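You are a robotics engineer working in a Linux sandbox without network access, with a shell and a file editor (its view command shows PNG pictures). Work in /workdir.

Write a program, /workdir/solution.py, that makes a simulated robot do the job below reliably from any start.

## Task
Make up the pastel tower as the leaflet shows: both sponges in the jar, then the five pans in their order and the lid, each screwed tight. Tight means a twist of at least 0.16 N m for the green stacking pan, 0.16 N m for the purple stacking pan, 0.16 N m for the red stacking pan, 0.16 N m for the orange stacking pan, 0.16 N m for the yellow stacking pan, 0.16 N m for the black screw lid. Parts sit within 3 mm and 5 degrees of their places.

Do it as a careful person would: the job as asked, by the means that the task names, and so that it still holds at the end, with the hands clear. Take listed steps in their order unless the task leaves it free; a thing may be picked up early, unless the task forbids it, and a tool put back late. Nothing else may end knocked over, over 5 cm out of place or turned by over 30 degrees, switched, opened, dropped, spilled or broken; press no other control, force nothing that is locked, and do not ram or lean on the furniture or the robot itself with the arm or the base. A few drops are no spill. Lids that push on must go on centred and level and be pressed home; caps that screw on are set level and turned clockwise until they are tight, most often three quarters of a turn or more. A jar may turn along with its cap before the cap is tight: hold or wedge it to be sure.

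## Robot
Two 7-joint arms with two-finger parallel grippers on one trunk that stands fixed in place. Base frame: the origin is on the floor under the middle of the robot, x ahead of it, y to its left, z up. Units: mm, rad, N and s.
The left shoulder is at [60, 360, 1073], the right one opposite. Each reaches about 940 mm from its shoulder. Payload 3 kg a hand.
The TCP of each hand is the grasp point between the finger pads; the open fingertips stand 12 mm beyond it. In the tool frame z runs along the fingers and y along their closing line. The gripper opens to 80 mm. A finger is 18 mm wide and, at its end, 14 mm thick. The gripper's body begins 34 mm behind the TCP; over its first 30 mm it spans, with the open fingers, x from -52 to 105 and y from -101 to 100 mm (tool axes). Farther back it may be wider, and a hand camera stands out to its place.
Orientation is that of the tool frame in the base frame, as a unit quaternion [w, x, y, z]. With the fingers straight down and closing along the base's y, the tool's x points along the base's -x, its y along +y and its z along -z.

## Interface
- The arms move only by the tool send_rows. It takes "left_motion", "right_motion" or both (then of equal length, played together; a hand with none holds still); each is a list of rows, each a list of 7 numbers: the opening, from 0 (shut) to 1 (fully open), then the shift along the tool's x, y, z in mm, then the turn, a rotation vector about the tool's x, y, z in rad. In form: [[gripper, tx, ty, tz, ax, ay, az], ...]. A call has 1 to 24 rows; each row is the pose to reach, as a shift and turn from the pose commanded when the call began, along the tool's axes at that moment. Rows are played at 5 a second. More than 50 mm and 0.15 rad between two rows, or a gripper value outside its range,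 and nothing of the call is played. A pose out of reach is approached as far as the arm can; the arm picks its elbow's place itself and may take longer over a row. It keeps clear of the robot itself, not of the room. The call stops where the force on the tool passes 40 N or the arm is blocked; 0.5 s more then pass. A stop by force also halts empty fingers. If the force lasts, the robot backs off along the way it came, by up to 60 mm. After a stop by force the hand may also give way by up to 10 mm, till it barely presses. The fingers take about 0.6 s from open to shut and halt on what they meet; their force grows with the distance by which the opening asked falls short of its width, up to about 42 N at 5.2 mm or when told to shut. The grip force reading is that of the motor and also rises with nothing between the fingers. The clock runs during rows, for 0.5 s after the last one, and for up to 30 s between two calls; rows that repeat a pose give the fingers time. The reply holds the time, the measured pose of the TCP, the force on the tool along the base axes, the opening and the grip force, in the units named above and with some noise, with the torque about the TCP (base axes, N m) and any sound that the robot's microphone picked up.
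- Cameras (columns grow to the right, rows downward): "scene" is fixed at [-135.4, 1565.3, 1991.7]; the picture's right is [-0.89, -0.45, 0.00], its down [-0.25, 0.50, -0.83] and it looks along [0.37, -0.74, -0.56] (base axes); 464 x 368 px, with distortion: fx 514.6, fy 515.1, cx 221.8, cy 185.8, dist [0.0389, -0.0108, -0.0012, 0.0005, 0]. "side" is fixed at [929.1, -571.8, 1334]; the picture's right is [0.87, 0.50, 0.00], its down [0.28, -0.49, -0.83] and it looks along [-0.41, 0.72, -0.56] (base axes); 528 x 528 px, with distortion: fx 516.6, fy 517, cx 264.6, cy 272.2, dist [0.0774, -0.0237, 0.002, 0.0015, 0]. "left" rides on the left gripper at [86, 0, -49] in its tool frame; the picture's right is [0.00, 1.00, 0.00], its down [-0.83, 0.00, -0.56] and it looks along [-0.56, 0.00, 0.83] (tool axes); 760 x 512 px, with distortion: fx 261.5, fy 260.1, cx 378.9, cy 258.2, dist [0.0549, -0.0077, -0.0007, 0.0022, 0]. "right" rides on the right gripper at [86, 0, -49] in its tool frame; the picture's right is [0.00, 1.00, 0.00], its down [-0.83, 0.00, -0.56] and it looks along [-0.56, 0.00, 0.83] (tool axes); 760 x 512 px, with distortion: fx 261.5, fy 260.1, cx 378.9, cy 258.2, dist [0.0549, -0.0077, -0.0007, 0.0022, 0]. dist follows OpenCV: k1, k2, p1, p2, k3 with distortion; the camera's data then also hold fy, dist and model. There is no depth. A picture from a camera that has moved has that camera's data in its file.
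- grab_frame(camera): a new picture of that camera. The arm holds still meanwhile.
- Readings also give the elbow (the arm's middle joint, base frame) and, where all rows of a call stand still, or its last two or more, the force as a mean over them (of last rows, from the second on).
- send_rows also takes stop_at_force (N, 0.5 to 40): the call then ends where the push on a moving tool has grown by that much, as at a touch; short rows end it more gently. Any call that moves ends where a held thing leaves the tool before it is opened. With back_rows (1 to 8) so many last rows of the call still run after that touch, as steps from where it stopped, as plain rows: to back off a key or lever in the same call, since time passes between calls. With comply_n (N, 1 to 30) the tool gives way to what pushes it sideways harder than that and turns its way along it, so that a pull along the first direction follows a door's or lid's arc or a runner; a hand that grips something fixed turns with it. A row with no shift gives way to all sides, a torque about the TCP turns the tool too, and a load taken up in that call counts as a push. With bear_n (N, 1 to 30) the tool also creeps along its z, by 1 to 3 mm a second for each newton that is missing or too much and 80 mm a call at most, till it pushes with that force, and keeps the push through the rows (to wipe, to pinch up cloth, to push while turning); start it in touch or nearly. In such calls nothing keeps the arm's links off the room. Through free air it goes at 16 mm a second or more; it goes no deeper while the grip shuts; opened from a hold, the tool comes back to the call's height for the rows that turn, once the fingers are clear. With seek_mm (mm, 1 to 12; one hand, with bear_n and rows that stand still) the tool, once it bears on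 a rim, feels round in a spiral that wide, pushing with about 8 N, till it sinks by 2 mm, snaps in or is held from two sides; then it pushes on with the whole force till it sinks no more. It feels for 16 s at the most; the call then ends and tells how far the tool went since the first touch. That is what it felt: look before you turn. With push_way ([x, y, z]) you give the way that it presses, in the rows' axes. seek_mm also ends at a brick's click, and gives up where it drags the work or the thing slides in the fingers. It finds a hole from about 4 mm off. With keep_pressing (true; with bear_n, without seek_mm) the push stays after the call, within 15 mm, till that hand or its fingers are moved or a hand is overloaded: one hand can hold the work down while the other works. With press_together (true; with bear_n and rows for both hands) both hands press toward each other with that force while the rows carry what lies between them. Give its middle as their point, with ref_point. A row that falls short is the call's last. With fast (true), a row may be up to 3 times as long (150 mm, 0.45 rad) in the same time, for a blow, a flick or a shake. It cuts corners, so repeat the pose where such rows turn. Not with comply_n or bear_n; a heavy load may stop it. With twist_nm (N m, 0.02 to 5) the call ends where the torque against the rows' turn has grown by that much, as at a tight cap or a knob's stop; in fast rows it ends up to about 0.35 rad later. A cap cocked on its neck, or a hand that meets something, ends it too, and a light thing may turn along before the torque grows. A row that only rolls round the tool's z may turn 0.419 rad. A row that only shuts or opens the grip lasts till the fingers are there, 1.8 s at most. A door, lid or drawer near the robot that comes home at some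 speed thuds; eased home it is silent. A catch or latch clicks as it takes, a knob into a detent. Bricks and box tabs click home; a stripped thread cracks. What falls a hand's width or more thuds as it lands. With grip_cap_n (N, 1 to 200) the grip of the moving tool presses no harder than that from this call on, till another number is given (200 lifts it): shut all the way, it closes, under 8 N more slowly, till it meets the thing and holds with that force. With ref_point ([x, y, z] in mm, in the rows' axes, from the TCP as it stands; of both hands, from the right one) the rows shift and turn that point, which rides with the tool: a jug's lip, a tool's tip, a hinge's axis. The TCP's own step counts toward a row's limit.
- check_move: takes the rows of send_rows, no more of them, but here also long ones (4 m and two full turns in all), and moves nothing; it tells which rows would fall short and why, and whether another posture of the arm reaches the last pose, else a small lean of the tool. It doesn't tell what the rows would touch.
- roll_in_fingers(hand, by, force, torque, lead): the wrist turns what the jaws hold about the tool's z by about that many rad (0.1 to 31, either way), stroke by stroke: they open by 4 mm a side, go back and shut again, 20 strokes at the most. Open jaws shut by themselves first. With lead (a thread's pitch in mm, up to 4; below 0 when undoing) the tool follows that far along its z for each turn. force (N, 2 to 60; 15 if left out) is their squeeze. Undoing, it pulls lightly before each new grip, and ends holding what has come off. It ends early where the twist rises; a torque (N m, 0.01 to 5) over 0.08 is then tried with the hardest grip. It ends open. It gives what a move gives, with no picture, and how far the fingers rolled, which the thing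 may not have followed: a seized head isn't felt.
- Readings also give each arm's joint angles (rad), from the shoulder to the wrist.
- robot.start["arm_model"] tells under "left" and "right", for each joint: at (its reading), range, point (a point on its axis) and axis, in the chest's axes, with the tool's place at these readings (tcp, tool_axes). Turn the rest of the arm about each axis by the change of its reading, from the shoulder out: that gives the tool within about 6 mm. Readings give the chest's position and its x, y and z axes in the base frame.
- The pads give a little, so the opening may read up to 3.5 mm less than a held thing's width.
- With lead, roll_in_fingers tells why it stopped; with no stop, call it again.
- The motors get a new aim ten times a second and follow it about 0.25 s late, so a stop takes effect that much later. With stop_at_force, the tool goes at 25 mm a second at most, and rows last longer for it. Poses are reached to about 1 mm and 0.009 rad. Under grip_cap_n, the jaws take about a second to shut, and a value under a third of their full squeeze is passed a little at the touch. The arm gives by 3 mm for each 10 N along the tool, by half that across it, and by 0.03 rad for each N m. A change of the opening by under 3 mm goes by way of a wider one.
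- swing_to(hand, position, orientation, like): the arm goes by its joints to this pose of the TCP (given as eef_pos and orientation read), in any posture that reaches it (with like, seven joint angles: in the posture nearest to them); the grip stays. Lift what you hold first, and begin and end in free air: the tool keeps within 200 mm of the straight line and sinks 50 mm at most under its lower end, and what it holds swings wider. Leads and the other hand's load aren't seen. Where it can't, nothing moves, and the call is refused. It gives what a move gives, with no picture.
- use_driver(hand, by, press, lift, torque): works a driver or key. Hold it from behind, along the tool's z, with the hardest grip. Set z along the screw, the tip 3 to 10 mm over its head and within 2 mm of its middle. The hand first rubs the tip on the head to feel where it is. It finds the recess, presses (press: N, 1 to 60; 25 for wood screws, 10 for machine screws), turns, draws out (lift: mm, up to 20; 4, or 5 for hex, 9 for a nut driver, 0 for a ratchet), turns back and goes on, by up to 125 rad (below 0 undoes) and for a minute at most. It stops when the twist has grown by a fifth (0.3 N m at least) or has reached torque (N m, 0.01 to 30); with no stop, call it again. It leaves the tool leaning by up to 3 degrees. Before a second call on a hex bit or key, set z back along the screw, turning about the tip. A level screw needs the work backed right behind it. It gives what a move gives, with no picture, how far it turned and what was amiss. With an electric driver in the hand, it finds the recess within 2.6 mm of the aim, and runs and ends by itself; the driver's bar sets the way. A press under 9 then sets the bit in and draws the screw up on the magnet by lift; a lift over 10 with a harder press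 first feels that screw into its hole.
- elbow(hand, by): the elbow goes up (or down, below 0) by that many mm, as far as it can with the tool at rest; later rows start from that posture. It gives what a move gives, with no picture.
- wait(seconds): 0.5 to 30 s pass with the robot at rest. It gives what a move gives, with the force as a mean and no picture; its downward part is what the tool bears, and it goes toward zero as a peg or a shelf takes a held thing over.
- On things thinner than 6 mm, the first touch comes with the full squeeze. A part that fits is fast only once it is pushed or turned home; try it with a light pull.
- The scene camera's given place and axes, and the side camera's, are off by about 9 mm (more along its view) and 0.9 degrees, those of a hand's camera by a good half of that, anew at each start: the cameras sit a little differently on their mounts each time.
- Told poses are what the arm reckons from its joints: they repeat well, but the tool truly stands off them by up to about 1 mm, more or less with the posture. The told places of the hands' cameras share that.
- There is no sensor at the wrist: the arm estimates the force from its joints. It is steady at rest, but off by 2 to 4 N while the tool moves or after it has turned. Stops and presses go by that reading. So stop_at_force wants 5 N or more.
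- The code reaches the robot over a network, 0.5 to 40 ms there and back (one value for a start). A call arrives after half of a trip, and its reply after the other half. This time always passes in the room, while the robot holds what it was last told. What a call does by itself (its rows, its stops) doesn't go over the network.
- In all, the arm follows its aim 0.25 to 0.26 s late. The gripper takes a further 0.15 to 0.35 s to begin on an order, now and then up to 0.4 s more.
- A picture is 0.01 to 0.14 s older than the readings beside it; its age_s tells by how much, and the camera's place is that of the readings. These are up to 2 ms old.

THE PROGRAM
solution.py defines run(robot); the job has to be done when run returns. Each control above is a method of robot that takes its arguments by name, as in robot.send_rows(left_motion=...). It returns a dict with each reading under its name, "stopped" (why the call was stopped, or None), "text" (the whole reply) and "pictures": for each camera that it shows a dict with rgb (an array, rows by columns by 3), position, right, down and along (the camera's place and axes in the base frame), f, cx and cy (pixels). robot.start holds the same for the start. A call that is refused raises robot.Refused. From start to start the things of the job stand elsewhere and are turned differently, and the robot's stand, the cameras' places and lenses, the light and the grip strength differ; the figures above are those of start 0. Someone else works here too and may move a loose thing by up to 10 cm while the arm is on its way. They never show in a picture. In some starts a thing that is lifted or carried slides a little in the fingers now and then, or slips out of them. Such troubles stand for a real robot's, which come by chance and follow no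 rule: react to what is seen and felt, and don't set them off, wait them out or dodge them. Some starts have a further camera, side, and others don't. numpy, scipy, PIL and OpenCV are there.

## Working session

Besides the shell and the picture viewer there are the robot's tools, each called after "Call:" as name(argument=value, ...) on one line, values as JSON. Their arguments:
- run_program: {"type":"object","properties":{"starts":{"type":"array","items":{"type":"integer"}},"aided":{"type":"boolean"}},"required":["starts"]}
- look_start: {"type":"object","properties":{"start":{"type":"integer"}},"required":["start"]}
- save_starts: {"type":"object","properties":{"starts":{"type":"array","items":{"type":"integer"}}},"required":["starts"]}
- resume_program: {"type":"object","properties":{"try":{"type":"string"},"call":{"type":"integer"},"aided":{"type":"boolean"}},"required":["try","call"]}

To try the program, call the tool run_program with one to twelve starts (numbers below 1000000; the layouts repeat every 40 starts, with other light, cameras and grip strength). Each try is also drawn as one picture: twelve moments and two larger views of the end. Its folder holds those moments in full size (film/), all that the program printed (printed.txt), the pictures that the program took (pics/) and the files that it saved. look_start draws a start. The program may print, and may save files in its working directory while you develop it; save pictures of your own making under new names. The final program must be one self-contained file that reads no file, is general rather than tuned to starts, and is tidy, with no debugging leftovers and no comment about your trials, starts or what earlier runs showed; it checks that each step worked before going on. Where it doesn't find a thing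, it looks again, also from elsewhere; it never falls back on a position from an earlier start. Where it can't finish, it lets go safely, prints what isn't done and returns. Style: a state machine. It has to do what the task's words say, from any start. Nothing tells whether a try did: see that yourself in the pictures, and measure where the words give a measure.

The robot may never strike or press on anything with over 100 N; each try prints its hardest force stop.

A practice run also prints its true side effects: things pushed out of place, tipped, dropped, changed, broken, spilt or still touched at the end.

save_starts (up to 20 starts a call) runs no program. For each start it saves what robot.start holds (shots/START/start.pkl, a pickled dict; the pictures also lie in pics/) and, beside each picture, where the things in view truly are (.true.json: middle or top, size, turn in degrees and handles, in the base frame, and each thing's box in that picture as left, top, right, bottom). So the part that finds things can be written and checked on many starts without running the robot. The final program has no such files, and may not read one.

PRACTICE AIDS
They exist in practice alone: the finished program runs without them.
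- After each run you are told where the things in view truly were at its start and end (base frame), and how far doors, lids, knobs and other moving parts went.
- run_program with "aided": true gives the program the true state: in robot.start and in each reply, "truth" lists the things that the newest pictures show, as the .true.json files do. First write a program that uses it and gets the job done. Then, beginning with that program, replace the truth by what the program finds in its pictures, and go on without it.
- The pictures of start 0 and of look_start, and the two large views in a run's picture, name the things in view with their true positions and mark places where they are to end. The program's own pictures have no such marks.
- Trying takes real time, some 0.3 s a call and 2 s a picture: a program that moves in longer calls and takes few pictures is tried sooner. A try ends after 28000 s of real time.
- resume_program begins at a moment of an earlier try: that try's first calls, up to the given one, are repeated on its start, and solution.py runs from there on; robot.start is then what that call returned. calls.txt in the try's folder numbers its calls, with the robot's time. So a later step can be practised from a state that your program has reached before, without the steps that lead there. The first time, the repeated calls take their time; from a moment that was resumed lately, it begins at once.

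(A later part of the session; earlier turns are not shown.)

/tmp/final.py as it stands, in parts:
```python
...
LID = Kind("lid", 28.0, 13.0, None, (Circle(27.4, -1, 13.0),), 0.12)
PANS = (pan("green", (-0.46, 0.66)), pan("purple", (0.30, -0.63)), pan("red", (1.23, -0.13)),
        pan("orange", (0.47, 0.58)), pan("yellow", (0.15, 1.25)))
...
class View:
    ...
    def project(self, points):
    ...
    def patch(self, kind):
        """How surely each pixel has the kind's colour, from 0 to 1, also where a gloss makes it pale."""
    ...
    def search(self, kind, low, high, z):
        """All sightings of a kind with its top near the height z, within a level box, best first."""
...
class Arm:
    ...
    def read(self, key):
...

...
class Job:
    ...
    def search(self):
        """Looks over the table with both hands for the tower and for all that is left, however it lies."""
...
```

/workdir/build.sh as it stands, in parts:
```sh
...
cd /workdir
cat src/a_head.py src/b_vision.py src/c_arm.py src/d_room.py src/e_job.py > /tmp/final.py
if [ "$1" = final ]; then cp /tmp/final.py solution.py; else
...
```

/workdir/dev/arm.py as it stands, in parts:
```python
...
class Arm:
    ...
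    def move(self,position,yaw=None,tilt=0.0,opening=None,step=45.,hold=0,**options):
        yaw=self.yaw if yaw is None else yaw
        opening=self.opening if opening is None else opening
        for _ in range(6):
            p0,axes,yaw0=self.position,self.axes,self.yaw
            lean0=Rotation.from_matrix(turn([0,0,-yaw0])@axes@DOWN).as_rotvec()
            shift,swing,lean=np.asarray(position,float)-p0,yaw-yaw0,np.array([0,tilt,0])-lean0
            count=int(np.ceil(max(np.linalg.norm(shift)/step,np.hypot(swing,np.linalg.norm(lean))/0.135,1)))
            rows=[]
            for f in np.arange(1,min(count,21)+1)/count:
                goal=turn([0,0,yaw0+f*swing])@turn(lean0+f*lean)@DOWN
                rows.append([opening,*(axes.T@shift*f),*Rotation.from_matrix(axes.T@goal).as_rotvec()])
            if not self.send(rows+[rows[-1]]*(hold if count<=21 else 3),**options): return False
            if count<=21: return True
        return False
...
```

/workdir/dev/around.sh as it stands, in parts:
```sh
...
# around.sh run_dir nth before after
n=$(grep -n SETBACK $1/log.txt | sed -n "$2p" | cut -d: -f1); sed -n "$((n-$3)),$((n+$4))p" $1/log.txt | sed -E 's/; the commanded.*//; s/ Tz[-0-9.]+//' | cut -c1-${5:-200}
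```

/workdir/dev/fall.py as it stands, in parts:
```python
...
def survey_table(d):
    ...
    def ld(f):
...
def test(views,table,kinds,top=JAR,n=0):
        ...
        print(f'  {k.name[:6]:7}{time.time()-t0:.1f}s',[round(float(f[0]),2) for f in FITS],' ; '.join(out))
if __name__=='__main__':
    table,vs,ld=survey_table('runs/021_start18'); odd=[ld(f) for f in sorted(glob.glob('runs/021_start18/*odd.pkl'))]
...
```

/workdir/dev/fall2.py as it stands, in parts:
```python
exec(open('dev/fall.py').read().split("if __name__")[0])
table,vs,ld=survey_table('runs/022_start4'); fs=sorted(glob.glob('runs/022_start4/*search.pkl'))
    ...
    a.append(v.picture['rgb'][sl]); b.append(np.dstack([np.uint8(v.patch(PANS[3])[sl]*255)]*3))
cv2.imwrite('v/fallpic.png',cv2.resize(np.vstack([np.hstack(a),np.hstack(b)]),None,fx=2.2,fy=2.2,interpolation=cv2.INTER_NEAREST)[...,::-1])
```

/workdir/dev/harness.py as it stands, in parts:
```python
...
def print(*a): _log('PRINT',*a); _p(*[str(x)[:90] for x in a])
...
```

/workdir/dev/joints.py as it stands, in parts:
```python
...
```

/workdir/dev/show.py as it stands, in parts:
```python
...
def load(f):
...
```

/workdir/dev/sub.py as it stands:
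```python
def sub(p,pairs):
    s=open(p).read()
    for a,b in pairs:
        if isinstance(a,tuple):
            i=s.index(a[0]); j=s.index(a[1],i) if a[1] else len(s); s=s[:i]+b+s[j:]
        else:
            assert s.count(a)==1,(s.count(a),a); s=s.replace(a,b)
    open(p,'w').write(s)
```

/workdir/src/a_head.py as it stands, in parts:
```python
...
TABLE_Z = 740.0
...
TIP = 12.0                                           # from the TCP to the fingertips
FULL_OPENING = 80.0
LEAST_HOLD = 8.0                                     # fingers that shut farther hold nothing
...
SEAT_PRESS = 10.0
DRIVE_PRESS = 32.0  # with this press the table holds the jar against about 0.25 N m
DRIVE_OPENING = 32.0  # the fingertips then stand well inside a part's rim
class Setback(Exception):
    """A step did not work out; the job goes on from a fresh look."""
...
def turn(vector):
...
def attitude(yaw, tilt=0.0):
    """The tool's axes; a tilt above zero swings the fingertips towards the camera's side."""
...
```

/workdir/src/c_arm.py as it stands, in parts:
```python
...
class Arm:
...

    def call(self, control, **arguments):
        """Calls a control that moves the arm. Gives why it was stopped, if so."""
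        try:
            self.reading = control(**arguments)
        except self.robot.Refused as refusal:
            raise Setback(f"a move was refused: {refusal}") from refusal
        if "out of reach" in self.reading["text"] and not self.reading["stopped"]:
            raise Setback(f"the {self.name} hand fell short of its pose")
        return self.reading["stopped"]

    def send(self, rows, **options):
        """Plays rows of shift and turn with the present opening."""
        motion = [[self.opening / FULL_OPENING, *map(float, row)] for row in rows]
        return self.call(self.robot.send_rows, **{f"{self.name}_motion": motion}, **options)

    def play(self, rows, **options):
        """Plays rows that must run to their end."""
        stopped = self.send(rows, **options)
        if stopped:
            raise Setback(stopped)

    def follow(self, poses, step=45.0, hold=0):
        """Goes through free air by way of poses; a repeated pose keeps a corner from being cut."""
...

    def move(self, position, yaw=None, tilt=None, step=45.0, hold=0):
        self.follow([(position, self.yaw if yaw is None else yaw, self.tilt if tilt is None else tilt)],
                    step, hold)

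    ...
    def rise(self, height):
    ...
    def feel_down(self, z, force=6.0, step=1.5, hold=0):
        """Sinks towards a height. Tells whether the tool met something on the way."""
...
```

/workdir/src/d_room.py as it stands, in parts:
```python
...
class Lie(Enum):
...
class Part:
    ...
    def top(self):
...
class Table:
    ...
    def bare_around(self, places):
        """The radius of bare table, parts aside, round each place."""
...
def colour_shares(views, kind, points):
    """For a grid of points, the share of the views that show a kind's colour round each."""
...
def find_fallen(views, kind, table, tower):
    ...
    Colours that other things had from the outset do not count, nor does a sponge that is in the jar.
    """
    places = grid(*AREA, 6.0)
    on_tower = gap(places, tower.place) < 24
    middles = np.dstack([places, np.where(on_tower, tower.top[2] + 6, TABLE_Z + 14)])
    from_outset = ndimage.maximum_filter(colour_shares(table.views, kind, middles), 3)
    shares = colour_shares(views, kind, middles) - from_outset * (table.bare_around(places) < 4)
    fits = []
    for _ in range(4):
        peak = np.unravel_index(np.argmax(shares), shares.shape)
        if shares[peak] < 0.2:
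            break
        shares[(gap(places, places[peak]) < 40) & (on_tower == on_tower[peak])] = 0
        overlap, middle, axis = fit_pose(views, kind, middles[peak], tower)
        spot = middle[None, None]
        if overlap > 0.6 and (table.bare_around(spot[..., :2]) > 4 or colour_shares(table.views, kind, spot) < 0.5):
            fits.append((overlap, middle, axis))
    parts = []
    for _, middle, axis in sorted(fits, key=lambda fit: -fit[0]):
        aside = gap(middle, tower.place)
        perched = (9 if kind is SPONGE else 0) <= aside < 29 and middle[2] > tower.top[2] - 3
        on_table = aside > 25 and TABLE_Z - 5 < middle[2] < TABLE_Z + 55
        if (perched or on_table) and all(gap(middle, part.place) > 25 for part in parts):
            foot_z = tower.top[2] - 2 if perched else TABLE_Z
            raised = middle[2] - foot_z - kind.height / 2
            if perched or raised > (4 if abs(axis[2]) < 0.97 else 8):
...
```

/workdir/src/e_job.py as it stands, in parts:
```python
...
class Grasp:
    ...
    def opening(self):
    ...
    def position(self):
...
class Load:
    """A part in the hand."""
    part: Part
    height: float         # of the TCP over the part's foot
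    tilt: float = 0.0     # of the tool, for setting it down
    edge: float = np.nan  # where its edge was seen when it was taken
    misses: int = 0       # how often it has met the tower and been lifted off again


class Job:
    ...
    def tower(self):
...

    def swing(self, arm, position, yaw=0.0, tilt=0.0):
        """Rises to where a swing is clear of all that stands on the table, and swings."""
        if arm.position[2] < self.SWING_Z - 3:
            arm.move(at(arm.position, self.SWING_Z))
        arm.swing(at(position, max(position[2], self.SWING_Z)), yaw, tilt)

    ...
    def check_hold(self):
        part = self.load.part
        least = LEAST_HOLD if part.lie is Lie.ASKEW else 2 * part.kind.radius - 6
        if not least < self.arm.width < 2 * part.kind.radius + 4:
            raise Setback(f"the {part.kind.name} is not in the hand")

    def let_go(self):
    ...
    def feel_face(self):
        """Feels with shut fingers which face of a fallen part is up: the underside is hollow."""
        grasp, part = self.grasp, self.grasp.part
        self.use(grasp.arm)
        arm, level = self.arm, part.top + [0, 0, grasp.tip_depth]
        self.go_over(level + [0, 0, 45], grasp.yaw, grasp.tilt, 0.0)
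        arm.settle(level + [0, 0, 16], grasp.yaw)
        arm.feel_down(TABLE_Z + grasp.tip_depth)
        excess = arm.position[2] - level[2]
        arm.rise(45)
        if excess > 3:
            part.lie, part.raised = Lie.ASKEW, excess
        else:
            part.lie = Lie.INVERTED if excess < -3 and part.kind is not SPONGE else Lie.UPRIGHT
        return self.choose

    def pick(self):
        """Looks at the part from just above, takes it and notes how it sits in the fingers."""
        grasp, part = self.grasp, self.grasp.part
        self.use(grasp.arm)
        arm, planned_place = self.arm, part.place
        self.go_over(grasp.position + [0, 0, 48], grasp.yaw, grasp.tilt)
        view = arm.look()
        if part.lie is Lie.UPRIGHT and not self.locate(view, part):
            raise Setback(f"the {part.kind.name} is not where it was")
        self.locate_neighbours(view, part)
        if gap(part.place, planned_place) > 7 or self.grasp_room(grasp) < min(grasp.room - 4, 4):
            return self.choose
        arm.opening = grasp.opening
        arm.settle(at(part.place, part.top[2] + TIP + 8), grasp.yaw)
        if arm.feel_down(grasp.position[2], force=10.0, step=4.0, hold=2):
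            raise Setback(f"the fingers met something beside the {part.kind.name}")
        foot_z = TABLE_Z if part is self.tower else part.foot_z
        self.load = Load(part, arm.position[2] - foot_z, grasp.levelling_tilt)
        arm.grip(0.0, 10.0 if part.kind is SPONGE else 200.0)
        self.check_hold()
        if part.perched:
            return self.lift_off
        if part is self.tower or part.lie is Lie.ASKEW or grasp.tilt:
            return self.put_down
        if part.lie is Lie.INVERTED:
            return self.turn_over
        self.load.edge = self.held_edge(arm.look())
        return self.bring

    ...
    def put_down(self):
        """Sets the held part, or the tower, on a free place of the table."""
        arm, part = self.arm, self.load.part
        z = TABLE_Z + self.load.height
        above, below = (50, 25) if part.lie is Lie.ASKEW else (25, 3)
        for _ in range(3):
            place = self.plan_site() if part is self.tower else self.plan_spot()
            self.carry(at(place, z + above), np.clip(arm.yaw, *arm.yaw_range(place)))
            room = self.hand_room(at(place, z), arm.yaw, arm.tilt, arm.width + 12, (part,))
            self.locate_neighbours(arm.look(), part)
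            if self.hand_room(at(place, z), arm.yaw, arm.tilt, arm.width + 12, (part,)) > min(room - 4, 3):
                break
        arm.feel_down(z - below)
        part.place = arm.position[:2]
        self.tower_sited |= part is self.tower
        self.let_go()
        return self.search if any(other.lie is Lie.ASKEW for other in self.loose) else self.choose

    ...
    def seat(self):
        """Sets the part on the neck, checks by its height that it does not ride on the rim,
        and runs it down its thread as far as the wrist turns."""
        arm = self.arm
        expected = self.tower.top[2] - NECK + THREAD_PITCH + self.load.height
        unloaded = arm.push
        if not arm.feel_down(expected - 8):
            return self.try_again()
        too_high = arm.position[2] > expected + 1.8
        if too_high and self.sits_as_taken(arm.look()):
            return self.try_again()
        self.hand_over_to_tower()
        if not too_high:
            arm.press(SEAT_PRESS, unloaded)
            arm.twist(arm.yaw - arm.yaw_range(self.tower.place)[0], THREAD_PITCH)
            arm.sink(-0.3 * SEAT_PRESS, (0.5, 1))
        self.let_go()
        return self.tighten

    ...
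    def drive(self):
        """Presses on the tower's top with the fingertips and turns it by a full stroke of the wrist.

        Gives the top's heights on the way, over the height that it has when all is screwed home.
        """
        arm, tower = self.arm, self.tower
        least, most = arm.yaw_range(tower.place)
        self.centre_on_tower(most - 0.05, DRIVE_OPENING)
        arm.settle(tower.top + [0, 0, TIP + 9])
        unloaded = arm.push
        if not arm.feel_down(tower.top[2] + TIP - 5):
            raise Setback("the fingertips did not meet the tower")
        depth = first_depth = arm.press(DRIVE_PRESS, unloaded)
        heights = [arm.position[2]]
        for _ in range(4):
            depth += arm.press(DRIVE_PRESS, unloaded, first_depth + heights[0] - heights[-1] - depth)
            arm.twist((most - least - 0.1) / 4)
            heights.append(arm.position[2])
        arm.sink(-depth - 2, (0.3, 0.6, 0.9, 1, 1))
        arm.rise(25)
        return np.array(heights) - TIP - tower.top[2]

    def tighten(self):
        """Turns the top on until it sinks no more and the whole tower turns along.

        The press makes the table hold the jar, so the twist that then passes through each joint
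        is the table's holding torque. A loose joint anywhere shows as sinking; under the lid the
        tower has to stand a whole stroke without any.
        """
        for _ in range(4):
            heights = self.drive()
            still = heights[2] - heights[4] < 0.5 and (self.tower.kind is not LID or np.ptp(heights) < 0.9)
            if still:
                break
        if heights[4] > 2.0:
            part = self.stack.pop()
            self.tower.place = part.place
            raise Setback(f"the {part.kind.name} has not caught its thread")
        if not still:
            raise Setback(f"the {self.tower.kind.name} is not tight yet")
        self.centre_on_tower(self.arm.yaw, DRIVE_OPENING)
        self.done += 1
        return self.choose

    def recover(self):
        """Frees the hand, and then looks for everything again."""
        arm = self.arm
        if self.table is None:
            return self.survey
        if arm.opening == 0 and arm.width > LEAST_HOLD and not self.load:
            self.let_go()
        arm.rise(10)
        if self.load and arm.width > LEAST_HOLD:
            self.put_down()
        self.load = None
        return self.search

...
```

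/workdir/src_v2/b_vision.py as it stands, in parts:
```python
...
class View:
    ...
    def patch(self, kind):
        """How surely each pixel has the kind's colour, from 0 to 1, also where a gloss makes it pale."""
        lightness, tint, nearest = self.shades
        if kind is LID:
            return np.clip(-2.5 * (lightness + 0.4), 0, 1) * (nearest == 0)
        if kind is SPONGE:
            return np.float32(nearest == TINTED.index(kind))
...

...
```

```bash
cd /workdir; for s in 4 20 22 23 24 26 28 29 30 31; do echo "#### $s"; grep -E "^DROP|^FOUND|SETBACK" runs/023_start$s/log.txt | grep -v "SETBACK DROP" | sed -E "s/\('[a-z ]+', //g; s/\.0//g; s/stopped in row [0-9]+ //; s/; the commanded.*//" | cut -c1-150 | uniq | head -13; done; python dev/joints.py runs/023_start{4,20,22,23,24,28,29,30,31} | awk '{if(NF>1) printf "%s:%s ",$1,$NF; else printf "\n%s ",$1}'
```

```text
#### 4
DROP sponge [19.9 -1.5] 52
FOUND [[551, 109], 'ASKEW', 1.8, 30), [514, -189], 'FLAT', 0, 0)] 8 8 TRUE [[514, -189, 747], 0), [552, 109, 780], 0)]
FOUND [[652, 206], 'FLAT', 0, 0), [514, -189], 'FLAT', 0, 0)] 8 8 TRUE [[514, -189, 747], 0), [653, 206, 747], 0)]
!! SETBACK a move was refused: it found no way there; nothing moved
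FOUND [[539, -86], 'FLAT', 0, 0)] 5 5 TRUE [[538, -86, 750], 0)]
DROP red pan [10.4 17.1] 52
FOUND [[601, 200], 'FLAT', 0, 0)] 4 4 TRUE [[600, 199, 750], 180)]
DROP orange pan [12.  31.8] 52
FOUND [[557, 161], 'FLAT', 0, 0)] 3 3 TRUE [[557, 161, 750], 180)]
#### 20
DROP sponge [-3.6  4.8] 52
FOUND [[802, -101], 'FLAT', 0, 0)] 7 8 TRUE [[801, -100, 747], 0), [634, -120, 763], 90)]
FOUND [[802, -101], 'FLAT', 0, 0), [697, 221], 'ASKEW', 11.4, 89)] 8 8 TRUE [[802, -100, 747], 0), [697, 220, 760], 90)]
FOUND [[803, -101], 'FLAT', 0, 0), [693, 166], 'FLAT', 0, 0)] 8 8 TRUE [[802, -100, 747], 0), [692, 166, 747], 0)]
DROP red pan [33.2 -7.4] 52
FOUND [[726, -145], 'FLAT', 0, 0)] 4 4 TRUE [[725, -143, 750], 180)]
DROP lid [-29.9 -16.1] 52
FOUND [] 0 1 TRUE [[319, -339, 6], 0)]
!! SETBACK the lid is not to be seen
FOUND [] 0 1 TRUE [[319, -339, 6], 0)]
!! SETBACK the lid is not to be seen
FOUND [] 0 1 TRUE [[319, -339, 6], 0)]
!! SETBACK the lid is not to be seen
#### 22
DROP sponge [27.3  6. ] 52
FOUND [[657, -133], 'FLAT', 0, 0), [613, -69], 'FLAT', 0, 0)] 8 8 TRUE [[656, -132, 747], 180), [612, -69, 747], 0)]
DROP green pan [10.4 -6. ] 25
FOUND [[677, -204], 'FLAT', 0, 0)] 6 6 TRUE [[676, -203, 750], 180)]
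!! SETBACK (right hand): the force on the tool passed its limit at 42 N (the readings are from after the stop)
FOUND [] 3 3 TRUE [[590, -149, 806], 0)]
DROP orange pan [5.9 0.9] 25
FOUND [[700, -111], 'FLAT', 0, 0)] 3 3 TRUE [[699, -111, 750], 180)]
!! SETBACK a move was refused: it found no way there; nothing moved
FOUND [[736, -93], 'FLAT', 0, 0)] 3 3 TRUE [[735, -93, 750], 180)]
#### 23
DROP sponge [-32.2 -10.8] 52
FOUND [[549, 122], 'FLAT', 0, 0)] 7 7 TRUE [[620, 151, 751], 0), [549, 123, 747], 180)]
DROP red pan [-19.9   1.6] 52
FOUND [[479, 146], 'FLAT', 0, 0)] 4 4 TRUE [[479, 147, 750], 180)]
DROP lid [-6.8 18.8] 52
FOUND [[599, 245], 'FLAT', 0, 0)] 1 1 TRUE [[599, 245, 747], 180)]
#### 24
DROP sponge [ 8.  -0.5] 52
FOUND [[408, -156], 'FLAT', 0, 0)] 7 8 TRUE [[515, -49, 764], 109), [408, -155, 747], 0)]
FOUND [[407, -156], 'FLAT', 0, 0), [470, 114], 'ASKEW', 12.8, 89)] 8 8 TRUE [[470, 115, 760], 90), [408, -155, 747], 0)]
FOUND [[408, -155], 'FLAT', 0, 0), [475, 110], 'FLAT', 0, 0)] 8 8 TRUE [[475, 110, 747], 0), [408, -155, 747], 0)]
!! SETBACK (left hand): the held thing left the tool
FOUND [[556, -12], 'ASKEW', 14, 31)] 6 6 TRUE [[555, -13, 763], 32)]
FOUND [[539, 120], 'FLAT', 0, 0)] 6 6 TRUE [[540, 121, 750], 0)]
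DROP purple pan [2.4 5.5] 52
FOUND [[558, 55], 'FLAT', 0, 0)] 5 5 TRUE [[557, 55, 750], 180)]
DROP yellow pan [0.6 0.8] 25
FOUND [[517, -57], 'ASKEW', 1.4, 1)] 2 2 TRUE [[517, -57, 837], 0)]
DROP lid [-33.7   4.4] 52
FOUND [[417, -54], 'FLAT', 0, 0)] 1 1 TRUE [[417, -53, 747], 180)]
#### 26
!! SETBACK (right hand): the held thing left the tool
!! SETBACK the sponge is not in the hand
FOUND [[489, -90], 'FLAT', 0, 0), [659, -175], 'FLAT', 0, 0)] 8 8 TRUE [[490, -91, 747], 0), [660, -175, 747], 0)]
DROP sponge [1.5 5.5] 52
FOUND [] 6 7 TRUE [[572, 153, 773], 28), [571, 151, 751], 0)]
DROP green pan [-10.4 -26. ] 52
FOUND [[541, 52], 'FLAT', 0, 0)] 6 6 TRUE [[541, 52, 750], 180)]
!! SETBACK the purple pan is not in the hand
#### 28
DROP sponge [2.8 8.2] 52
FOUND [[550, -57], 'FLAT', 0, 0)] 7 8 TRUE [[494, -38, 764], 90), [550, -56, 747], 0)]
!! SETBACK the sponge is not in the hand
FOUND [[550, -57], 'FLAT', 0, 0)] 7 8 TRUE [[495, -38, 764], 90), [550, -56, 747], 0)]
FOUND [[550, -57], 'FLAT', 0, 0), [498, 122], 'ASKEW', 13.2, 90)] 8 8 TRUE [[498, 123, 760], 90), [550, -56, 747], 0)]
FOUND [[518, 124], 'FLAT', 0, 0), [550, -57], 'FLAT', 0, 0)] 8 8 TRUE [[517, 125, 747], 0), [550, -56, 747], 0)]
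DROP red pan [-0.9 -0.5] 52
FOUND [[494, -45], 'ASKEW', -0.8, 2)] 4 4 TRUE [[494, -44, 809], 0)]
DROP orange pan [0.9 0.4] 25
FOUND [[493, -47], 'ASKEW', 2, 0)] 3 3 TRUE [[493, -47, 823], 0)]
DROP lid [-0.7 -0.8] 52
FOUND [] 0 1 TRUE [[493, -50, 848], 0)]
!! SETBACK the lid is not to be seen
#### 29
DROP sponge [0.1 1. ] 52
FOUND [] 6 7 TRUE [[490, -50, 765], 0), [490, -50, 751], 0)]
DROP yellow pan [-3.3 27.8] 25
FOUND [[479, 63], 'FLAT', 0, 0)] 2 2 TRUE [[478, 63, 750], 180)]
DROP lid [5.1 3.2] 25
FOUND [[545, -15], 'FLAT', 0, 0)] 1 1 TRUE [[545, -13, 747], 180)]
#### 30
DROP sponge [ 3.5 -2.4] 52
FOUND [[664, 83], 'FLAT', 0, 0)] 7 8 TRUE [[664, 84, 747], 0), [576, -89, 764], 81)]
FOUND [[664, 83], 'FLAT', 0, 0), [483, 160], 'ASKEW', 12.1, 89)] 8 8 TRUE [[664, 84, 747], 0), [482, 160, 760], 90)]
FOUND [[664, 83], 'FLAT', 0, 0), [467, 163], 'FLAT', 0, 0)] 8 8 TRUE [[664, 84, 747], 0), [467, 163, 747], 180)]
DROP red pan [ 0.7 -0.7] 52
FOUND [[582, -94], 'ASKEW', 0.4, 1)] 4 4 TRUE [[582, -92, 809], 0)]
!! SETBACK (right hand): the force on the tool passed its limit at 40 N (the readings are from after the stop)
FOUND [] 3 3 TRUE [[579, -92, 807], 0)]
DROP yellow pan [0.9 0.3] 52
FOUND [[580, -95], 'ASKEW', 1.3, 1)] 2 2 TRUE [[580, -94, 837], 0)]
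!! SETBACK (right hand): the force on the tool passed its limit at 40 N (the readings are from after the stop)
FOUND [] 1 1 TRUE [[577, -94, 835], 0)]
DROP lid [ 3.9 -4.6] 52
#### 31
DROP sponge [ 2.3 -3.6] 52
FOUND [[712, 134], 'FLAT', 0, 0)] 7 8 TRUE [[713, 134, 747], 0), [618, 161, 764], 90)]
FOUND [[712, 134], 'FLAT', 0, 0), [721, 293], 'ASKEW', 13.3, 90)] 8 8 TRUE [[713, 134, 747], 0), [723, 294, 760], 90)]
FOUND [[712, 134], 'FLAT', 0, 0), [710, 297], 'FLAT', 0, 0)] 8 8 TRUE [[713, 134, 747], 0), [710, 297, 747], 180)]
DROP purple pan [26.9 -7.9] 52
FOUND [[748, 124], 'FLAT', 0, 0)] 5 5 TRUE [[750, 123, 750], 180)]
!! SETBACK a move was refused: it found no way there; nothing moved
FOUND [[524, -4], 'FLAT', 0, 0)] 5 5 TRUE [[524, -5, 750], 0)]
DROP red pan [ 3.  27.8] 52
FOUND [[623, 258], 'FLAT', 0, 0)] 4 4 TRUE [[623, 258, 750], 180)]
DROP yellow pan [-0.2  1. ] 25
FOUND [[616, 153], 'ASKEW', 2, 1)] 2 2 TRUE [[617, 152, 837], 0)]

runs/023_start4 green:7 purple:6 red:6 orange:6 yellow:6 black:7 
runs/023_start20 green:0 purple:1 red:6 orange:5 yellow:6 
black 
runs/023_start22 green:1 purple:1 red:0 orange:4 yellow:3 black:3 
runs/023_start23 green:8 purple:6 red:6 orange:6 yellow:6 black:6 
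runs/023_start24 green:5 purple:6 red:6 orange:6 
yellow black:7 
runs/023_start28 green:-1 purple:4 red:st 
orange yellow:5 
black 
runs/023_start29 green:6 purple:6 red:4 orange:6 yellow:5 black:8 
runs/023_start30 green:0 purple:-1 red:st orange:0 
yellow black:-1 
runs/023_start31 green:-1 purple:0 red:0 orange:0 
yellow black:6 
```

```bash
cd /workdir; echo A; grep -m1 -B12 -A8 "purple pan is not in the hand" runs/023_start26/log.txt | cut -c1-190; echo A2;  grep -m1 -B7 -A1 "sponge is not in the hand" runs/023_start26/log.txt | cut -c1-190; for s in 4 22 31; do echo D $s; grep -m1 -B7 -A4 "found no way" runs/023_start$s/log.txt | cut -c1-150; done
```

```text
A
  309 l t545.6 n5 [627.4   9.9 803.4] y-3 F[-1.   0.4  1.4] Tz0.14 w79.9 g0.1 q[0.5 0.7 0.  0.5]  
  310 look pur [628.0, 9.0, 750.0] y-17 t0
     fit purple pan 627.52 9.18 759.7 swell 0.02 sup 1.00
  311 l t547.1 n4 [627.7   9.6 779.5] y-3 F[-0.4  1.1  0.7] Tz0.13 w69.9 g0.0 q[0.5 0.8 0.  0.5]  
  312 l t548.2 n3 [627.9   8.8 780.1] y-3 F[-0.3  1.5  1.8] Tz0.06 w69.9 g0.0 q[0.5 0.8 0.  0.5]  
  313 l t549.3 n3 [627.2   9.6 779.4] y-3 F[0.2 1.  2.2] Tz-0.07 w69.9 g0.1 q[0.5 0.8 0.  0.5]  
  314 l t551.6 n9 [627.3   9.1 754.6] y-3 F[-1.8 -1.   0.3] Tz0.33 w69.9 g0.1 q[0.5 0.8 0.  0.5]  
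  315 l t553.5 n2 [627.3   9.1 754.5] y-3 F[-1.8 -1.1  0.3] Tz0.21 w55.1 g31.0 q[0.5 0.8 0.  0.5]  
  316 look pur [628.0, 10.0, 750.0] y-17 t0
     fit purple pan 627.99 9.43 759.6 swell -0.09 sup 1.00
== bring done=3 rt=795 
  317 l t557.1 n15 [569.1 151.3 855. ] y-3 F[-1.2  0.9 -1.4] Tz-0.04 w48.8 g29.7 q[0.4 0.4 0.  0.3]  
!! SETBACK the purple pan is not in the hand
PRINT Setback in bring: the purple pan is not in the hand
== recover done=3 rt=800 
  318 l t557.8 n1 [569.  151.  864.6] y-3 F[-0.5 -0.1 -2. ] Tz0.01 w48.8 g29.5 q[0.4 0.3 0.  0.3]  
== put_down done=3 rt=801 
  319 l t561.6 n16 [660.7  25.  780.6] y-3 F[-0.8 -1.4 -0.1] Tz0.05 w48.8 g29.4 q[0.5 0.8 0.  0.5]  
!! SETBACK the purple pan is not in the hand
!! SETBACK the purple pan is not in the hand
PRINT Setback in recover: the purple pan is not in the hand
A2
  75 r t141.7 n22 [636.  -88.4 783.8] y-4 F[0.  0.1 0.9] Tz0.16 w22.6 g0.0 q[ 0.5  0.7 -0.   0.5] stopped in row 9 (right hand): the held thing left the tool 
!! SETBACK stopped in row 9 (right hand): the held thing left the tool; the commanded pose is now the measured one
PRINT Setback in bring: stopped in row 9 (right hand): the held thing left the tool; the commanded pose is now the measured one
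== recover done=0 rt=241 
  76 r t142.4 n1 [635.8 -91.5 793.3] y-4 F[ 1.4  0.1 -1.4] Tz0.03 w10.7 g0.1 q[ 0.5  0.7 -0.   0.5]  
== put_down done=0 rt=241 
  77 r t144.5 n8 [660.9 -94.8 784.1] y-4 F[-0.2 -1.8  1.8] Tz0.33 w0.0 g9.2 q[ 0.5  0.7 -0.   0.4]  
!! SETBACK the sponge is not in the hand
!! SETBACK the sponge is not in the hand
D 4
     heights [1.1, 0.5, 0.0, -0.2, -0.4]
  231 r t394.6 n3 [537.6 112.5 843.7] y-58 F[ 0.7  1.3 -2.1] Tz-0.41 w32.2 g0.2 q[ 1.5  0.9 -0.9  1.3]  
  232 look jar [539.0, 110.0, 757.0] y141 t0 | spo [539.0, 111.0, 751.0] y-40 t0 | spo [539.0, 110.0, 765.0] y-159 t0 | gre [539.0, 110.0, 778.0] y-89
     fit green pan 538.79 111.10 788.0 swell 0.03 sup 1.00
== choose done=3 rt=608 
== pick done=3 rt=608 right purple pan [538.1 -85.7] yaw122 tilt0.0 room29.3
  233 r t395.8 n2 [537.4 112.7 930.2] y-58 F[ 1.5  2.2 -2.6] Tz-0.5 w32.2 g0.0 q[ 1.6  0.8 -1.   1.4]  
!! SETBACK a move was refused: it found no way there; nothing moved
PRINT Setback in pick: a move was refused: it found no way there; nothing moved
== recover done=3 rt=609 
  235 r t396.5 n1 [537.1 112.4 940.8] y-58 F[ 0.3  0.4 -2.4] Tz-0.44 w32.2 g0.1 q[ 1.6  0.8 -1.   1.4]  
== search done=3 rt=610 
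D 22
  445 r t768.2 n3 [ 699.6 -111.3  803.4] y70 F[-0.6  2.  -0.7] Tz0.0 w80.1 g0.1 q[ 0.4  0.8  0.  -0.8]  
  446 look ora [699.0, -111.0, 750.0] y-129 t180
  447 r t769.6 n4 [ 699.9 -111.5  779.7] y70 F[-1.1 -0.8 -1.2] Tz-0.22 w80.1 g0.0 q[ 0.4  0.8  0.  -0.8]  
  448 r t771.9 n9 [ 700.7 -111.5  754.6] y70 F[ 0.6  1.9 -0. ] Tz0.13 w80.1 g0.2 q[ 0.4  0.9  0.  -0.8]  
  449 r t773.8 n2 [ 700.6 -111.4  754.8] y70 F[0.6 1.7 0.1] Tz0.2 w55.3 g25.7 q[ 0.4  0.9  0.  -0.8]  
== turn_over done=5 rt=1014 
  450 r t775.1 n4 [ 699.6 -112.3  929.7] y70 F[-1.3  0.8 -1.1] Tz0.13 w55.3 g25.4 q[ 0.3  0.6  0.  -0.8]  
!! SETBACK a move was refused: it found no way there; nothing moved
PRINT Setback in turn_over: a move was refused: it found no way there; nothing moved
== recover done=5 rt=1016 
  452 r t775.9 n1 [ 700.1 -111.7  939. ] y70 F[ 1.4  0.3 -2.2] Tz-0.03 w55.3 g26.5 q[ 0.3  0.6  0.  -0.8]  
== put_down done=5 rt=1016 
D 31
  327 r t549.0 n14 [520.4 -10.5 979.1] y-14 F[ 0.1 -0.6 -0.2] Tz0.09 w79.6 g0.0 q[-1.   1.6  1.4 -0.4]  
  328 r t551.3 n2 [520.4 -10.6 978.7] y-14 F[-0.   0.5 -0.4] Tz-0.09 w54.7 g25.7 q[-1.   1.6  1.4 -0.4]  
  329 l t552.6 n2 [520.3  -0.4 980. ] y90 F[-4.9  2.5 -2.9] Tz0.48 w79.8 g0.0 q[-0.8  0.9  1.3  0.4]  
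  330 r t553.5 n2 [520.4 -10.7 978.8] y-14 F[-0.9  1.3  1.1] Tz-0.02 w54.5 g43.2 q[-1.   1.6  1.4 -0.3]  
  331 l t554.4 n2 [520.3  -0.4 980. ] y90 F[-4.6  2.3 -3.3] Tz0.47 w79.8 g0.1 q[-0.8  0.9  1.3  0.4]  
  332 l t556.7 n9 [520.5  99.7 979.5] y90 F[-5.9  1.6 -2.5] Tz0.74 w79.8 g0.0 q[-1.1  0.8  1.3  0.5]  
  333 l t559.8 n0 [ 399.8  450.  1029.4] y0 F[-0.3 -0.2 -1.7] Tz-0.03 w79.8 g0.0 q[-0.3 -0.6 -0.  -0.3]  
!! SETBACK a move was refused: it found no way there; nothing moved
PRINT Setback in turn_over: a move was refused: it found no way there; nothing moved
== recover done=3 rt=776 
  335 r t563.5 n16 [520.7 -10.9 989. ] y-14 F[-1.8 -3.3  4.9] Tz-0.17 w54.5 g42.4 q[-0.2  1.3  1.   1.1]  
== put_down done=3 rt=782 
```

```bash
cd /workdir; for s in 22 30; do echo C $s; grep -B12 "SETBACK.*force on the tool passed" runs/023_start$s/log.txt | cut -c1-120; done; echo F; grep -B9 "SETBACK the fingers met" runs/023_start30/log.txt | cut -c1-220
```

```text
C 22
  349 look jar [591.0, -148.0, 757.0] y-96 t0 | spo [591.0, -150.0, 751.0] y-140 t180 | spo [592.0, -149.0, 765.0] y31 t
     fit red pan 590.14 -148.47 816.0 swell 0.41 sup 1.00
  350 r t612.1 n4 [ 590.2 -148.3  836.7] y-146 F[ 1.  -0.4  4.6] Tz0.01 w32.0 g0.1 q[ 0.1  0.4  0.2 -3.2]  
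  351 r t614.5 n10 [ 590.6 -148.   829.5] y-146 F[-0.1 -1.6 -0.4] Tz0.15 w32.0 g0.0 q[ 0.2  0.5  0.2 -3.2] stopped in ro
  352 r t616.4 n7 [ 590.5 -147.9  829.2] y-146 F[-1.1 -2.1 16.7] Tz0.16 w32.0 g0.1 q[ 0.2  0.5  0.2 -3.2]  
  353 r t618.4 n7 [ 590.6 -147.8  829. ] y-146 F[-1.8 -2.9 30. ] Tz0.02 w32.0 g0.0 q[ 0.2  0.5  0.2 -3.2]  
  354 r t620.3 n7 [ 591.  -147.8  829.1] y-146 F[-3.  -2.  35.5] Tz0.0 w32.0 g0.0 q[ 0.1  0.5  0.2 -3.2]  
  355 r t622.8 n10 [ 591.1 -147.4  828.6] y140 F[-3.5 -0.1 32. ] Tz0.1 w32.0 g0.1 q[ 0.4  0.5 -0.  -2.1]  
  356 r t625.4 n10 [ 591.8 -147.4  828. ] y66 F[ 0.3  2.1 32.7] Tz-0.04 w32.0 g0.1 q[ 0.7  0.5 -0.3 -1. ]  
  357 r t627.3 n7 [ 591.6 -147.6  828. ] y66 F[ 1.2  2.8 34.6] Tz-0.22 w32.0 g0.1 q[ 0.7  0.5 -0.3 -1. ]  
  358 r t629.8 n10 [ 591.7 -148.9  827.5] y-7 F[ 6.7 -0.3 37.1] Tz0.11 w32.0 g0.1 q[ 0.9  0.5 -0.5  0.2]  
  359 r t632.6 n10 [ 591.9 -149.2  827.9] y-80 F[5.6 3.1 2.3] Tz0.02 w32.1 g0.7 q[ 1.2  0.6 -0.8  1.3] stopped in row 10
!! SETBACK stopped in row 10 (right hand): the force on the tool passed its limit at 42 N (the readings are from after t
C 30
  375 r t634.7 n4 [579.7 -93.8 837. ] y-141 F[0.5 0.2 0.6] Tz0.06 w31.9 g0.0 q[ 0.1  0.5  0.4 -3.1]  
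  376 r t636.7 n10 [579.8 -93.6 830.9] y-141 F[-1.2 -1.   1.7] Tz0.08 w31.9 g0.0 q[ 0.1  0.5  0.4 -3.1] stopped in row 7
  377 r t638.6 n7 [579.9 -93.6 830.5] y-141 F[-2.  -1.  18.3] Tz0.01 w31.9 g0.1 q[ 0.1  0.5  0.4 -3.1]  
  378 r t640.5 n7 [580.2 -93.4 830.4] y-141 F[-2.6 -1.8 28.2] Tz0.06 w31.9 g0.0 q[ 0.1  0.5  0.4 -3.1]  
  379 r t642.4 n7 [580.4 -93.1 830.2] y-141 F[-1.6 -2.1 32. ] Tz0.02 w31.9 g0.1 q[ 0.1  0.5  0.4 -3.1]  
  380 r t644.9 n10 [580.7 -92.2 829.8] y145 F[ 0.   0.  29.7] Tz0.12 w31.9 g0.0 q[ 0.3  0.5  0.2 -2. ]  
  381 r t647.4 n10 [581.2 -92.7 829.4] y71 F[ 1.6  2.4 29.5] Tz-0.18 w31.9 g0.1 q[ 0.6  0.5 -0.1 -0.8]  
  382 r t649.3 n7 [581.  -92.6 829.3] y71 F[ 0.8  1.7 31.5] Tz-0.06 w31.9 g0.0 q[ 0.6  0.5 -0.1 -0.8]  
  383 r t651.8 n10 [581.2 -94.1 828.8] y-2 F[-1.9  2.3 36. ] Tz-0.21 w31.9 g0.1 q[ 0.8  0.5 -0.3  0.3]  
  384 r t653.7 n7 [581.1 -93.8 828.8] y-2 F[-3.2  1.4 34.8] Tz-0.26 w31.9 g0.1 q[ 0.8  0.5 -0.3  0.3]  
  385 r t655.6 n7 [581.1 -93.8 828.8] y-2 F[-3.6  2.8 32.7] Tz-0.3 w31.9 g0.1 q[ 0.8  0.5 -0.3  0.3]  
  386 r t658.0 n10 [580.8 -94.5 828.7] y-59 F[-7.2  4.1 17.6] Tz-0.5 w32.2 g0.1 q[ 1.   0.6 -0.5  1.2] stopped in row 10
!! SETBACK stopped in row 10 (right hand): the force on the tool passed its limit at 40 N (the readings are from after t
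--
  519 r t874.1 n3 [577.7 -95.  865.3] y-141 F[1.4 0.2 1.1] Tz0.14 w31.4 g0.0 q[ 0.   0.4  0.5 -3.1]  
  520 r t875.2 n3 [578.3 -95.3 864.9] y-141 F[ 1.1 -0.3  1.4] Tz0.06 w31.4 g0.0 q[ 0.   0.4  0.5 -3.1]  
  521 r t877.1 n10 [579.1 -95.5 859. ] y-141 F[-1.7 -0.1  0.5] Tz0.02 w31.4 g0.0 q[ 0.   0.5  0.5 -3.1] stopped in row 7
  522 r t879.0 n7 [578.8 -95.6 858.6] y-141 F[-1.7 -0.2 18.4] Tz0.09 w31.6 g0.1 q[ 0.   0.5  0.5 -3.1]  
  523 r t880.9 n7 [578.9 -95.6 858.5] y-141 F[-2.5 -0.9 28.3] Tz0.03 w31.6 g0.4 q[ 0.   0.5  0.5 -3.1]  
  524 r t882.8 n7 [578.6 -95.3 858.5] y-141 F[-1.4 -1.7 32.2] Tz0.02 w31.6 g0.0 q[ 0.   0.5  0.4 -3.1]  
  525 r t885.3 n10 [578.2 -93.7 857.8] y146 F[-2.7  0.4 30. ] Tz0.04 w31.6 g0.3 q[ 0.2  0.4  0.2 -2. ]  
  526 r t887.2 n7 [578.1 -93.9 857.7] y146 F[-2.5  0.9 31.3] Tz0.08 w31.6 g0.7 q[ 0.2  0.4  0.2 -2. ]  
  527 r t889.7 n10 [579.5 -93.6 857.5] y72 F[-0.4  3.7 32.2] Tz-0.19 w31.6 g0.2 q[ 0.5  0.4 -0.  -0.8]  
  528 r t892.2 n10 [579.9 -95.  857.1] y-2 F[-0.5  3.5 37.9] Tz-0.36 w31.6 g0.1 q[ 0.7  0.4 -0.3  0.4]  
  529 r t894.2 n7 [579.6 -94.7 857.1] y-2 F[-1.5  3.6 34.1] Tz-0.3 w31.6 g0.4 q[ 0.7  0.4 -0.3  0.4]  
  530 r t896.2 n10 [579.4 -95.8 857.1] y-51 F[-6.6  3.5 16.2] Tz-0.43 w31.8 g0.8 q[ 0.9  0.5 -0.4  1.1] stopped in row 8
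!! SETBACK stopped in row 8 (right hand): the force on the tool passed its limit at 40 N (the readings are from after th
F
  646 l t1070.7 n2 [674.7  24.8 796.3] y0 F[-1.1  1.2 -0.1] Tz-0.18 w0.0 g12.4 q[ 0.5  0.8 -0.   0.5]  
== choose done=7 rt=1433 
== pick done=7 rt=1433 left lid [674.6  24.2] yaw-0 tilt0.0 room41.4
  647 l t1071.9 n3 [674.9  24.2 803.3] y-0 F[ 0.7  2.1 -0.5] Tz0.0 w79.7 g0.0 q[ 0.5  0.8 -0.   0.5]  
  648 look 
  649 l t1073.3 n4 [674.3  23.5 773.3] y0 F[-0.   1.  -0.6] Tz0.01 w79.7 g0.0 q[ 0.5  0.9 -0.   0.5]  
  650 l t1074.4 n3 [675.   24.7 772.5] y0 F[-0.6  0.7 -1.4] Tz0.04 w79.7 g0.1 q[ 0.5  0.9 -0.   0.5]  
  651 l t1075.5 n3 [674.3  24.1 773. ] y-0 F[-0.   1.4 -1.6] Tz0.0 w79.7 g0.1 q[ 0.5  0.9 -0.   0.5]  
  652 l t1077.1 n7 [674.4  23.9 764.8] y-0 F[-1.8  0.6  4. ] Tz-0.03 w79.6 g0.1 q[0.5 0.9 0.  0.5] stopped in row 5 (left hand): touch 
!! SETBACK the fingers met something beside the lid
```

```bash
cd /workdir; for s in 23 24 29 30; do awk '/== feel_face done=7/{f=1} /== choose/{f=0} f&&/touch/{print FILENAME, $5,$6,$7,$8}' runs/023_start$s/log.txt; done; grep -A8 -m1 "DROP lid" runs/023_start30/log.txt | head -1;  grep "FOUND.*lid" runs/023_start30/log.txt | tail -3 | cut -c1-200; cat > dev/fall3.py <<'E'
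exec(open('dev/fall.py').read().split("if __name__")[0])
table,vs,ld=survey_table('runs/023_start28'); fs=sorted(glob.glob('runs/023_start28/*search.pkl'))
odd=[ld(f) for f in fs[-8:]]; test(odd,table,[LID],PANS[4],5); print(FITS)
t=[t for v in odd for kk,t in v.truth if kk is LID][0]; a=[];b=[]
for v in odd:
    c=np.clip(v.project(np.array(t['centre'],float)),50,[760-50,512-50]).astype(int); sl=np.s_[c[1]-50:c[1]+50,c[0]-50:c[0]+50]
    a.append(v.picture['rgb'][sl]); b.append(np.dstack([np.uint8(v.patch(LID)[sl]*255)]*3))
cv2.imwrite('v/fallpic.png',cv2.resize(np.vstack([np.hstack(a),np.hstack(b)]),None,fx=1.8,fy=1.8,interpolation=cv2.INTER_NEAREST)[...,::-1])
E
python dev/fall3.py
```

```text
runs/023_start23/log.txt [599.8 244.8 759.3] y-35
runs/023_start23/log.txt [556.1 -94.1 765.4] y120
runs/023_start24/log.txt [417.7 -54.2 759.2] y-3
runs/023_start24/log.txt [ 599.3 -184.4 765.6]
runs/023_start29/log.txt [545.7 -14.3 759.1] y102
runs/023_start29/log.txt [525. 83.4 765.3] y-2
runs/023_start30/log.txt [692.2 -47.9 765.5] y-13
DROP lid [ 3.9 -4.6] 52
FOUND [('lid', [582.0, -103.0], 'ASKEW', -1.3, 19)] 1 1 TRUE [('lid', [581.0, -101.0, 848.0], 12)]
FOUND [('lid', [675.0, 24.0], 'FLAT', 0.0, 0)] 1 1 TRUE [('lid', [674.0, 25.0, 746.0], 0)]
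FOUND [('lid', [691.0, -48.0], 'FLAT', 0.0, 0)] 1 1 TRUE [('lid', [691.0, -47.0, 746.0], 0)]
  lid    1.5s [0.5, 0.05, 0.2, 0.26] 
[(np.float64(0.49866146942120354), array([492.80328369, -49.92073059, 848.34173584]), array([0.1216799 , 0.02681445, 0.99220717])), (np.float64(0.050779308091312376), array([505.14312744, -47.49774551, 747.88421631]), array([-0.98569745, -0.01032107, -0.16820836])), (np.float64(0.20000460270475082), array([497.33346558, -71.47888947, 733.51123047]), array([ 0.24162959, -0.79772067, -0.55250055])), (np.float64(0.25821979316906346), array([487.728302  , -85.12571716, 735.22894287]), array([-0.51518589,  0.73737931,  0.43686974]))]
```

View /workdir/v/fallpic.png

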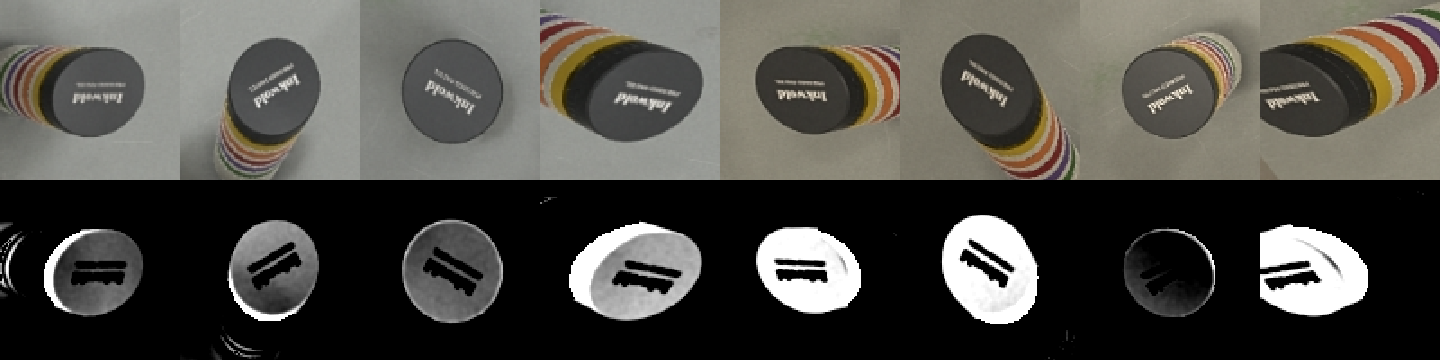

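```bash
cd /workdir; python - <<'E'
exec(open('dev/sub.py').read())
sub('src/b_vision.py',[('''            return np.clip(-2.5 * (lightness + 0.4), 0, 1) * (nearest == 0)
''','''            return ndimage.grey_closing(np.clip(-3.5 * (lightness + 0.3), 0, 1) * (nearest == 0), 7)
''')])
sub('src/d_room.py',[('''        spot = middle[None, None]
        if overlap > 0.6 and (table.bare_around(spot[..., :2]) > 4 or colour_shares(table.views, kind, spot) < 0.5):
''','''        spot = middle[None, None]
        new = table.bare_around(spot[..., :2]) > 4 or colour_shares(table.views, kind, spot) < 0.5
        if new and overlap > (0.48 if kind is LID else 0.6):
''')])
sub('src/c_arm.py',[(('    def swing(self','    def move('),'''    def try_swing(self, position, yaw=0.0, tilt=0.0, roll=0.0):
        """Goes by the joints to a pose in free air, and arrives with the elbow up and the wrist unwound.

        Tells whether the robot found a way there.
        """
        bearing = self.bearing(position)
        posture = np.array([-self.side * bearing, 0.4, 0.0, 1.8, 0.0, 0.9, self.side * (yaw - bearing)])
        orientation = np.roll(Rotation.from_matrix(attitude(yaw, tilt) @ turn([0, 0, roll])).as_quat(), 1)
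        try:
            self.reading = self.robot.swing_to(hand=self.name, position=position.tolist(),
                                               orientation=orientation.tolist(), like=posture.tolist())
        except self.robot.Refused:
            return False
        self.tilt = tilt
        if self.reading["stopped"]:
            raise Setback(self.reading["stopped"])
        return True

    def swing(self, *pose):
        """Swings to a pose, if need be by way of one in front of the shoulder."""
        stopovers = ((520, 150, 1000), (480, 300, 1020), (620, 220, 1000))
        if not (self.try_swing(*pose) or any(self.try_swing(np.multiply(stopover, [1.0, self.side, 1.0]))
                                             and self.try_swing(*pose) for stopover in stopovers)):
            raise Setback(f"the {self.name} arm finds no way to its pose")

'''),
(('    def call(self','    def play('),'''    def send(self, rows, **options):
        """Plays rows of shift and turn with the present opening. Gives why they were stopped, if so."""
        motion = [[self.opening / FULL_OPENING, *map(float, row)] for row in rows]
        try:
            self.reading = self.robot.send_rows(**{f"{self.name}_motion": motion}, **options)
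        except self.robot.Refused as refusal:
            raise Setback(f"a move was refused: {refusal}") from refusal
        if "out of reach" in self.reading["text"] and not self.reading["stopped"]:
            raise Setback(f"the {self.name} hand fell short of its pose")
        return self.reading["stopped"]

''')])
sub('src/a_head.py',[('DRIVE_PRESS = 32.0  # with this press the table holds the jar against about 0.25 N m','DRIVE_PRESS = 31.0  # with this press the table holds the jar against about 0.24 N m')])
sub('src/e_job.py',[
('''    tilt: float = 0.0     # of the tool, for setting it down
''','''    tilt: float = 0.0     # of the tool, for setting it down
    askew: bool = False   # whether it may sit in the fingers in any way
'''),
('''        part = self.load.part
        least = LEAST_HOLD if part.lie is Lie.ASKEW else 2 * part.kind.radius - 6
        if not least < self.arm.width < 2 * part.kind.radius + 4:
            raise Setback(f"the {part.kind.name} is not in the hand")
''','''        kind, width = self.load.part.kind, self.arm.width
        if width < LEAST_HOLD or abs(width - 2 * kind.radius + 1) > 4 and not self.load.askew:
            raise Setback(f"the {kind.name} is not rightly in the hand")
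'''),
('grasp.levelling_tilt)\n','grasp.levelling_tilt, part.lie is Lie.ASKEW)\n'),
('(50, 25) if part.lie is Lie.ASKEW else','(50, 25) if self.load.askew else'),
('''        arm.feel_down(TABLE_Z + grasp.tip_depth)
        excess = arm.position[2] - level[2]
        arm.rise(45)
''','''        touched = arm.feel_down(TABLE_Z + grasp.tip_depth - 2)
        excess = arm.position[2] - level[2]
        arm.rise(45)
        if not touched or excess < 3 - part.kind.height:
            raise Setback(f"the {part.kind.name} is not where it was")
'''),
('''        unloaded = arm.push
        if not arm.feel_down(tower.top[2] + TIP - 5):''','''        unloaded = np.clip(arm.push, -2.0, 1.0)
        if not arm.feel_down(tower.top[2] + TIP - 5):'''),
('''        for _ in range(4):
            depth += arm.press''','''        for _ in range(6):
            depth += arm.press'''),
('(most - least - 0.1) / 4','(most - least - 0.1) / 6'),
('heights[2] - heights[4] < 0.5','heights[3] - heights[-1] < 0.5'),
('if heights[4] > 2.0','if heights[-1] > 2.0'),
('''        arm.rise(10)
        if self.load and arm.width > LEAST_HOLD:
            self.put_down()
''','''        arm.move(arm.position + [0, 0, 10], hold=8)
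        if self.load and arm.width > LEAST_HOLD:
            self.load.askew = True
            self.put_down()
'''),
])
E
python dev/fall3.py | head -1; python dev/fall.py | grep lid; python dev/fall2.py | grep lid; ./build.sh final; awk 'length>110{print FILENAME": "FNR": "length}' src/*.py
```

```text
  lid    1.6s [0.82, 0.41, 0.17, 0.33] ASKEW ov0.82 err[ 0.2 -0.6  1.9] tilt3/0
  lid    1.2s [0.94, 0.42, 0.28, 0.37] FLAT ov0.94 err[-0.2 -0.2 -1.1] tilt2/180
  lid    0.7s [0.93, 0.41, 0.35, 0.42] FLAT ov0.93 err[-0.2 -0.1 -0.7] tilt175/180
  lid    0.9s [0.94, 0.53, 0.97, 0.5] FLAT ov0.97 err[ 0.2  0.4 -3. ] tilt5/180 ; FLAT ov0.50 err[-277.4 -169.8  -10.7] tilt155/180
  lid    0.9s [0.91, 0.85, 0.56, 0.51] FLAT ov0.91 err[-0.8 -0.1 -0.6] tilt2/0 ; ASKEW ov0.51 err[-269.7  315.9   27.4] tilt17/0
  lid    1.0s [0.88, 0.47, 0.41, 0.91] FLAT ov0.91 err[-1.7  1.4  0.4] tilt178/0
  lid    1.0s [0.88, 0.42, 0.38, 0.92] FLAT ov0.92 err[-1.2  0.9  0.1] tilt177/0
  lid    0.9s [0.88, 0.35, 0.38, 0.89] FLAT ov0.89 err[-2.7  1.8  3.6] tilt10/0
1396 solution.py
src/d_room.py: 120: 112
src/d_room.py: 122: 114
src/e_job.py: 126: 111
src/e_job.py: 220: 112
```

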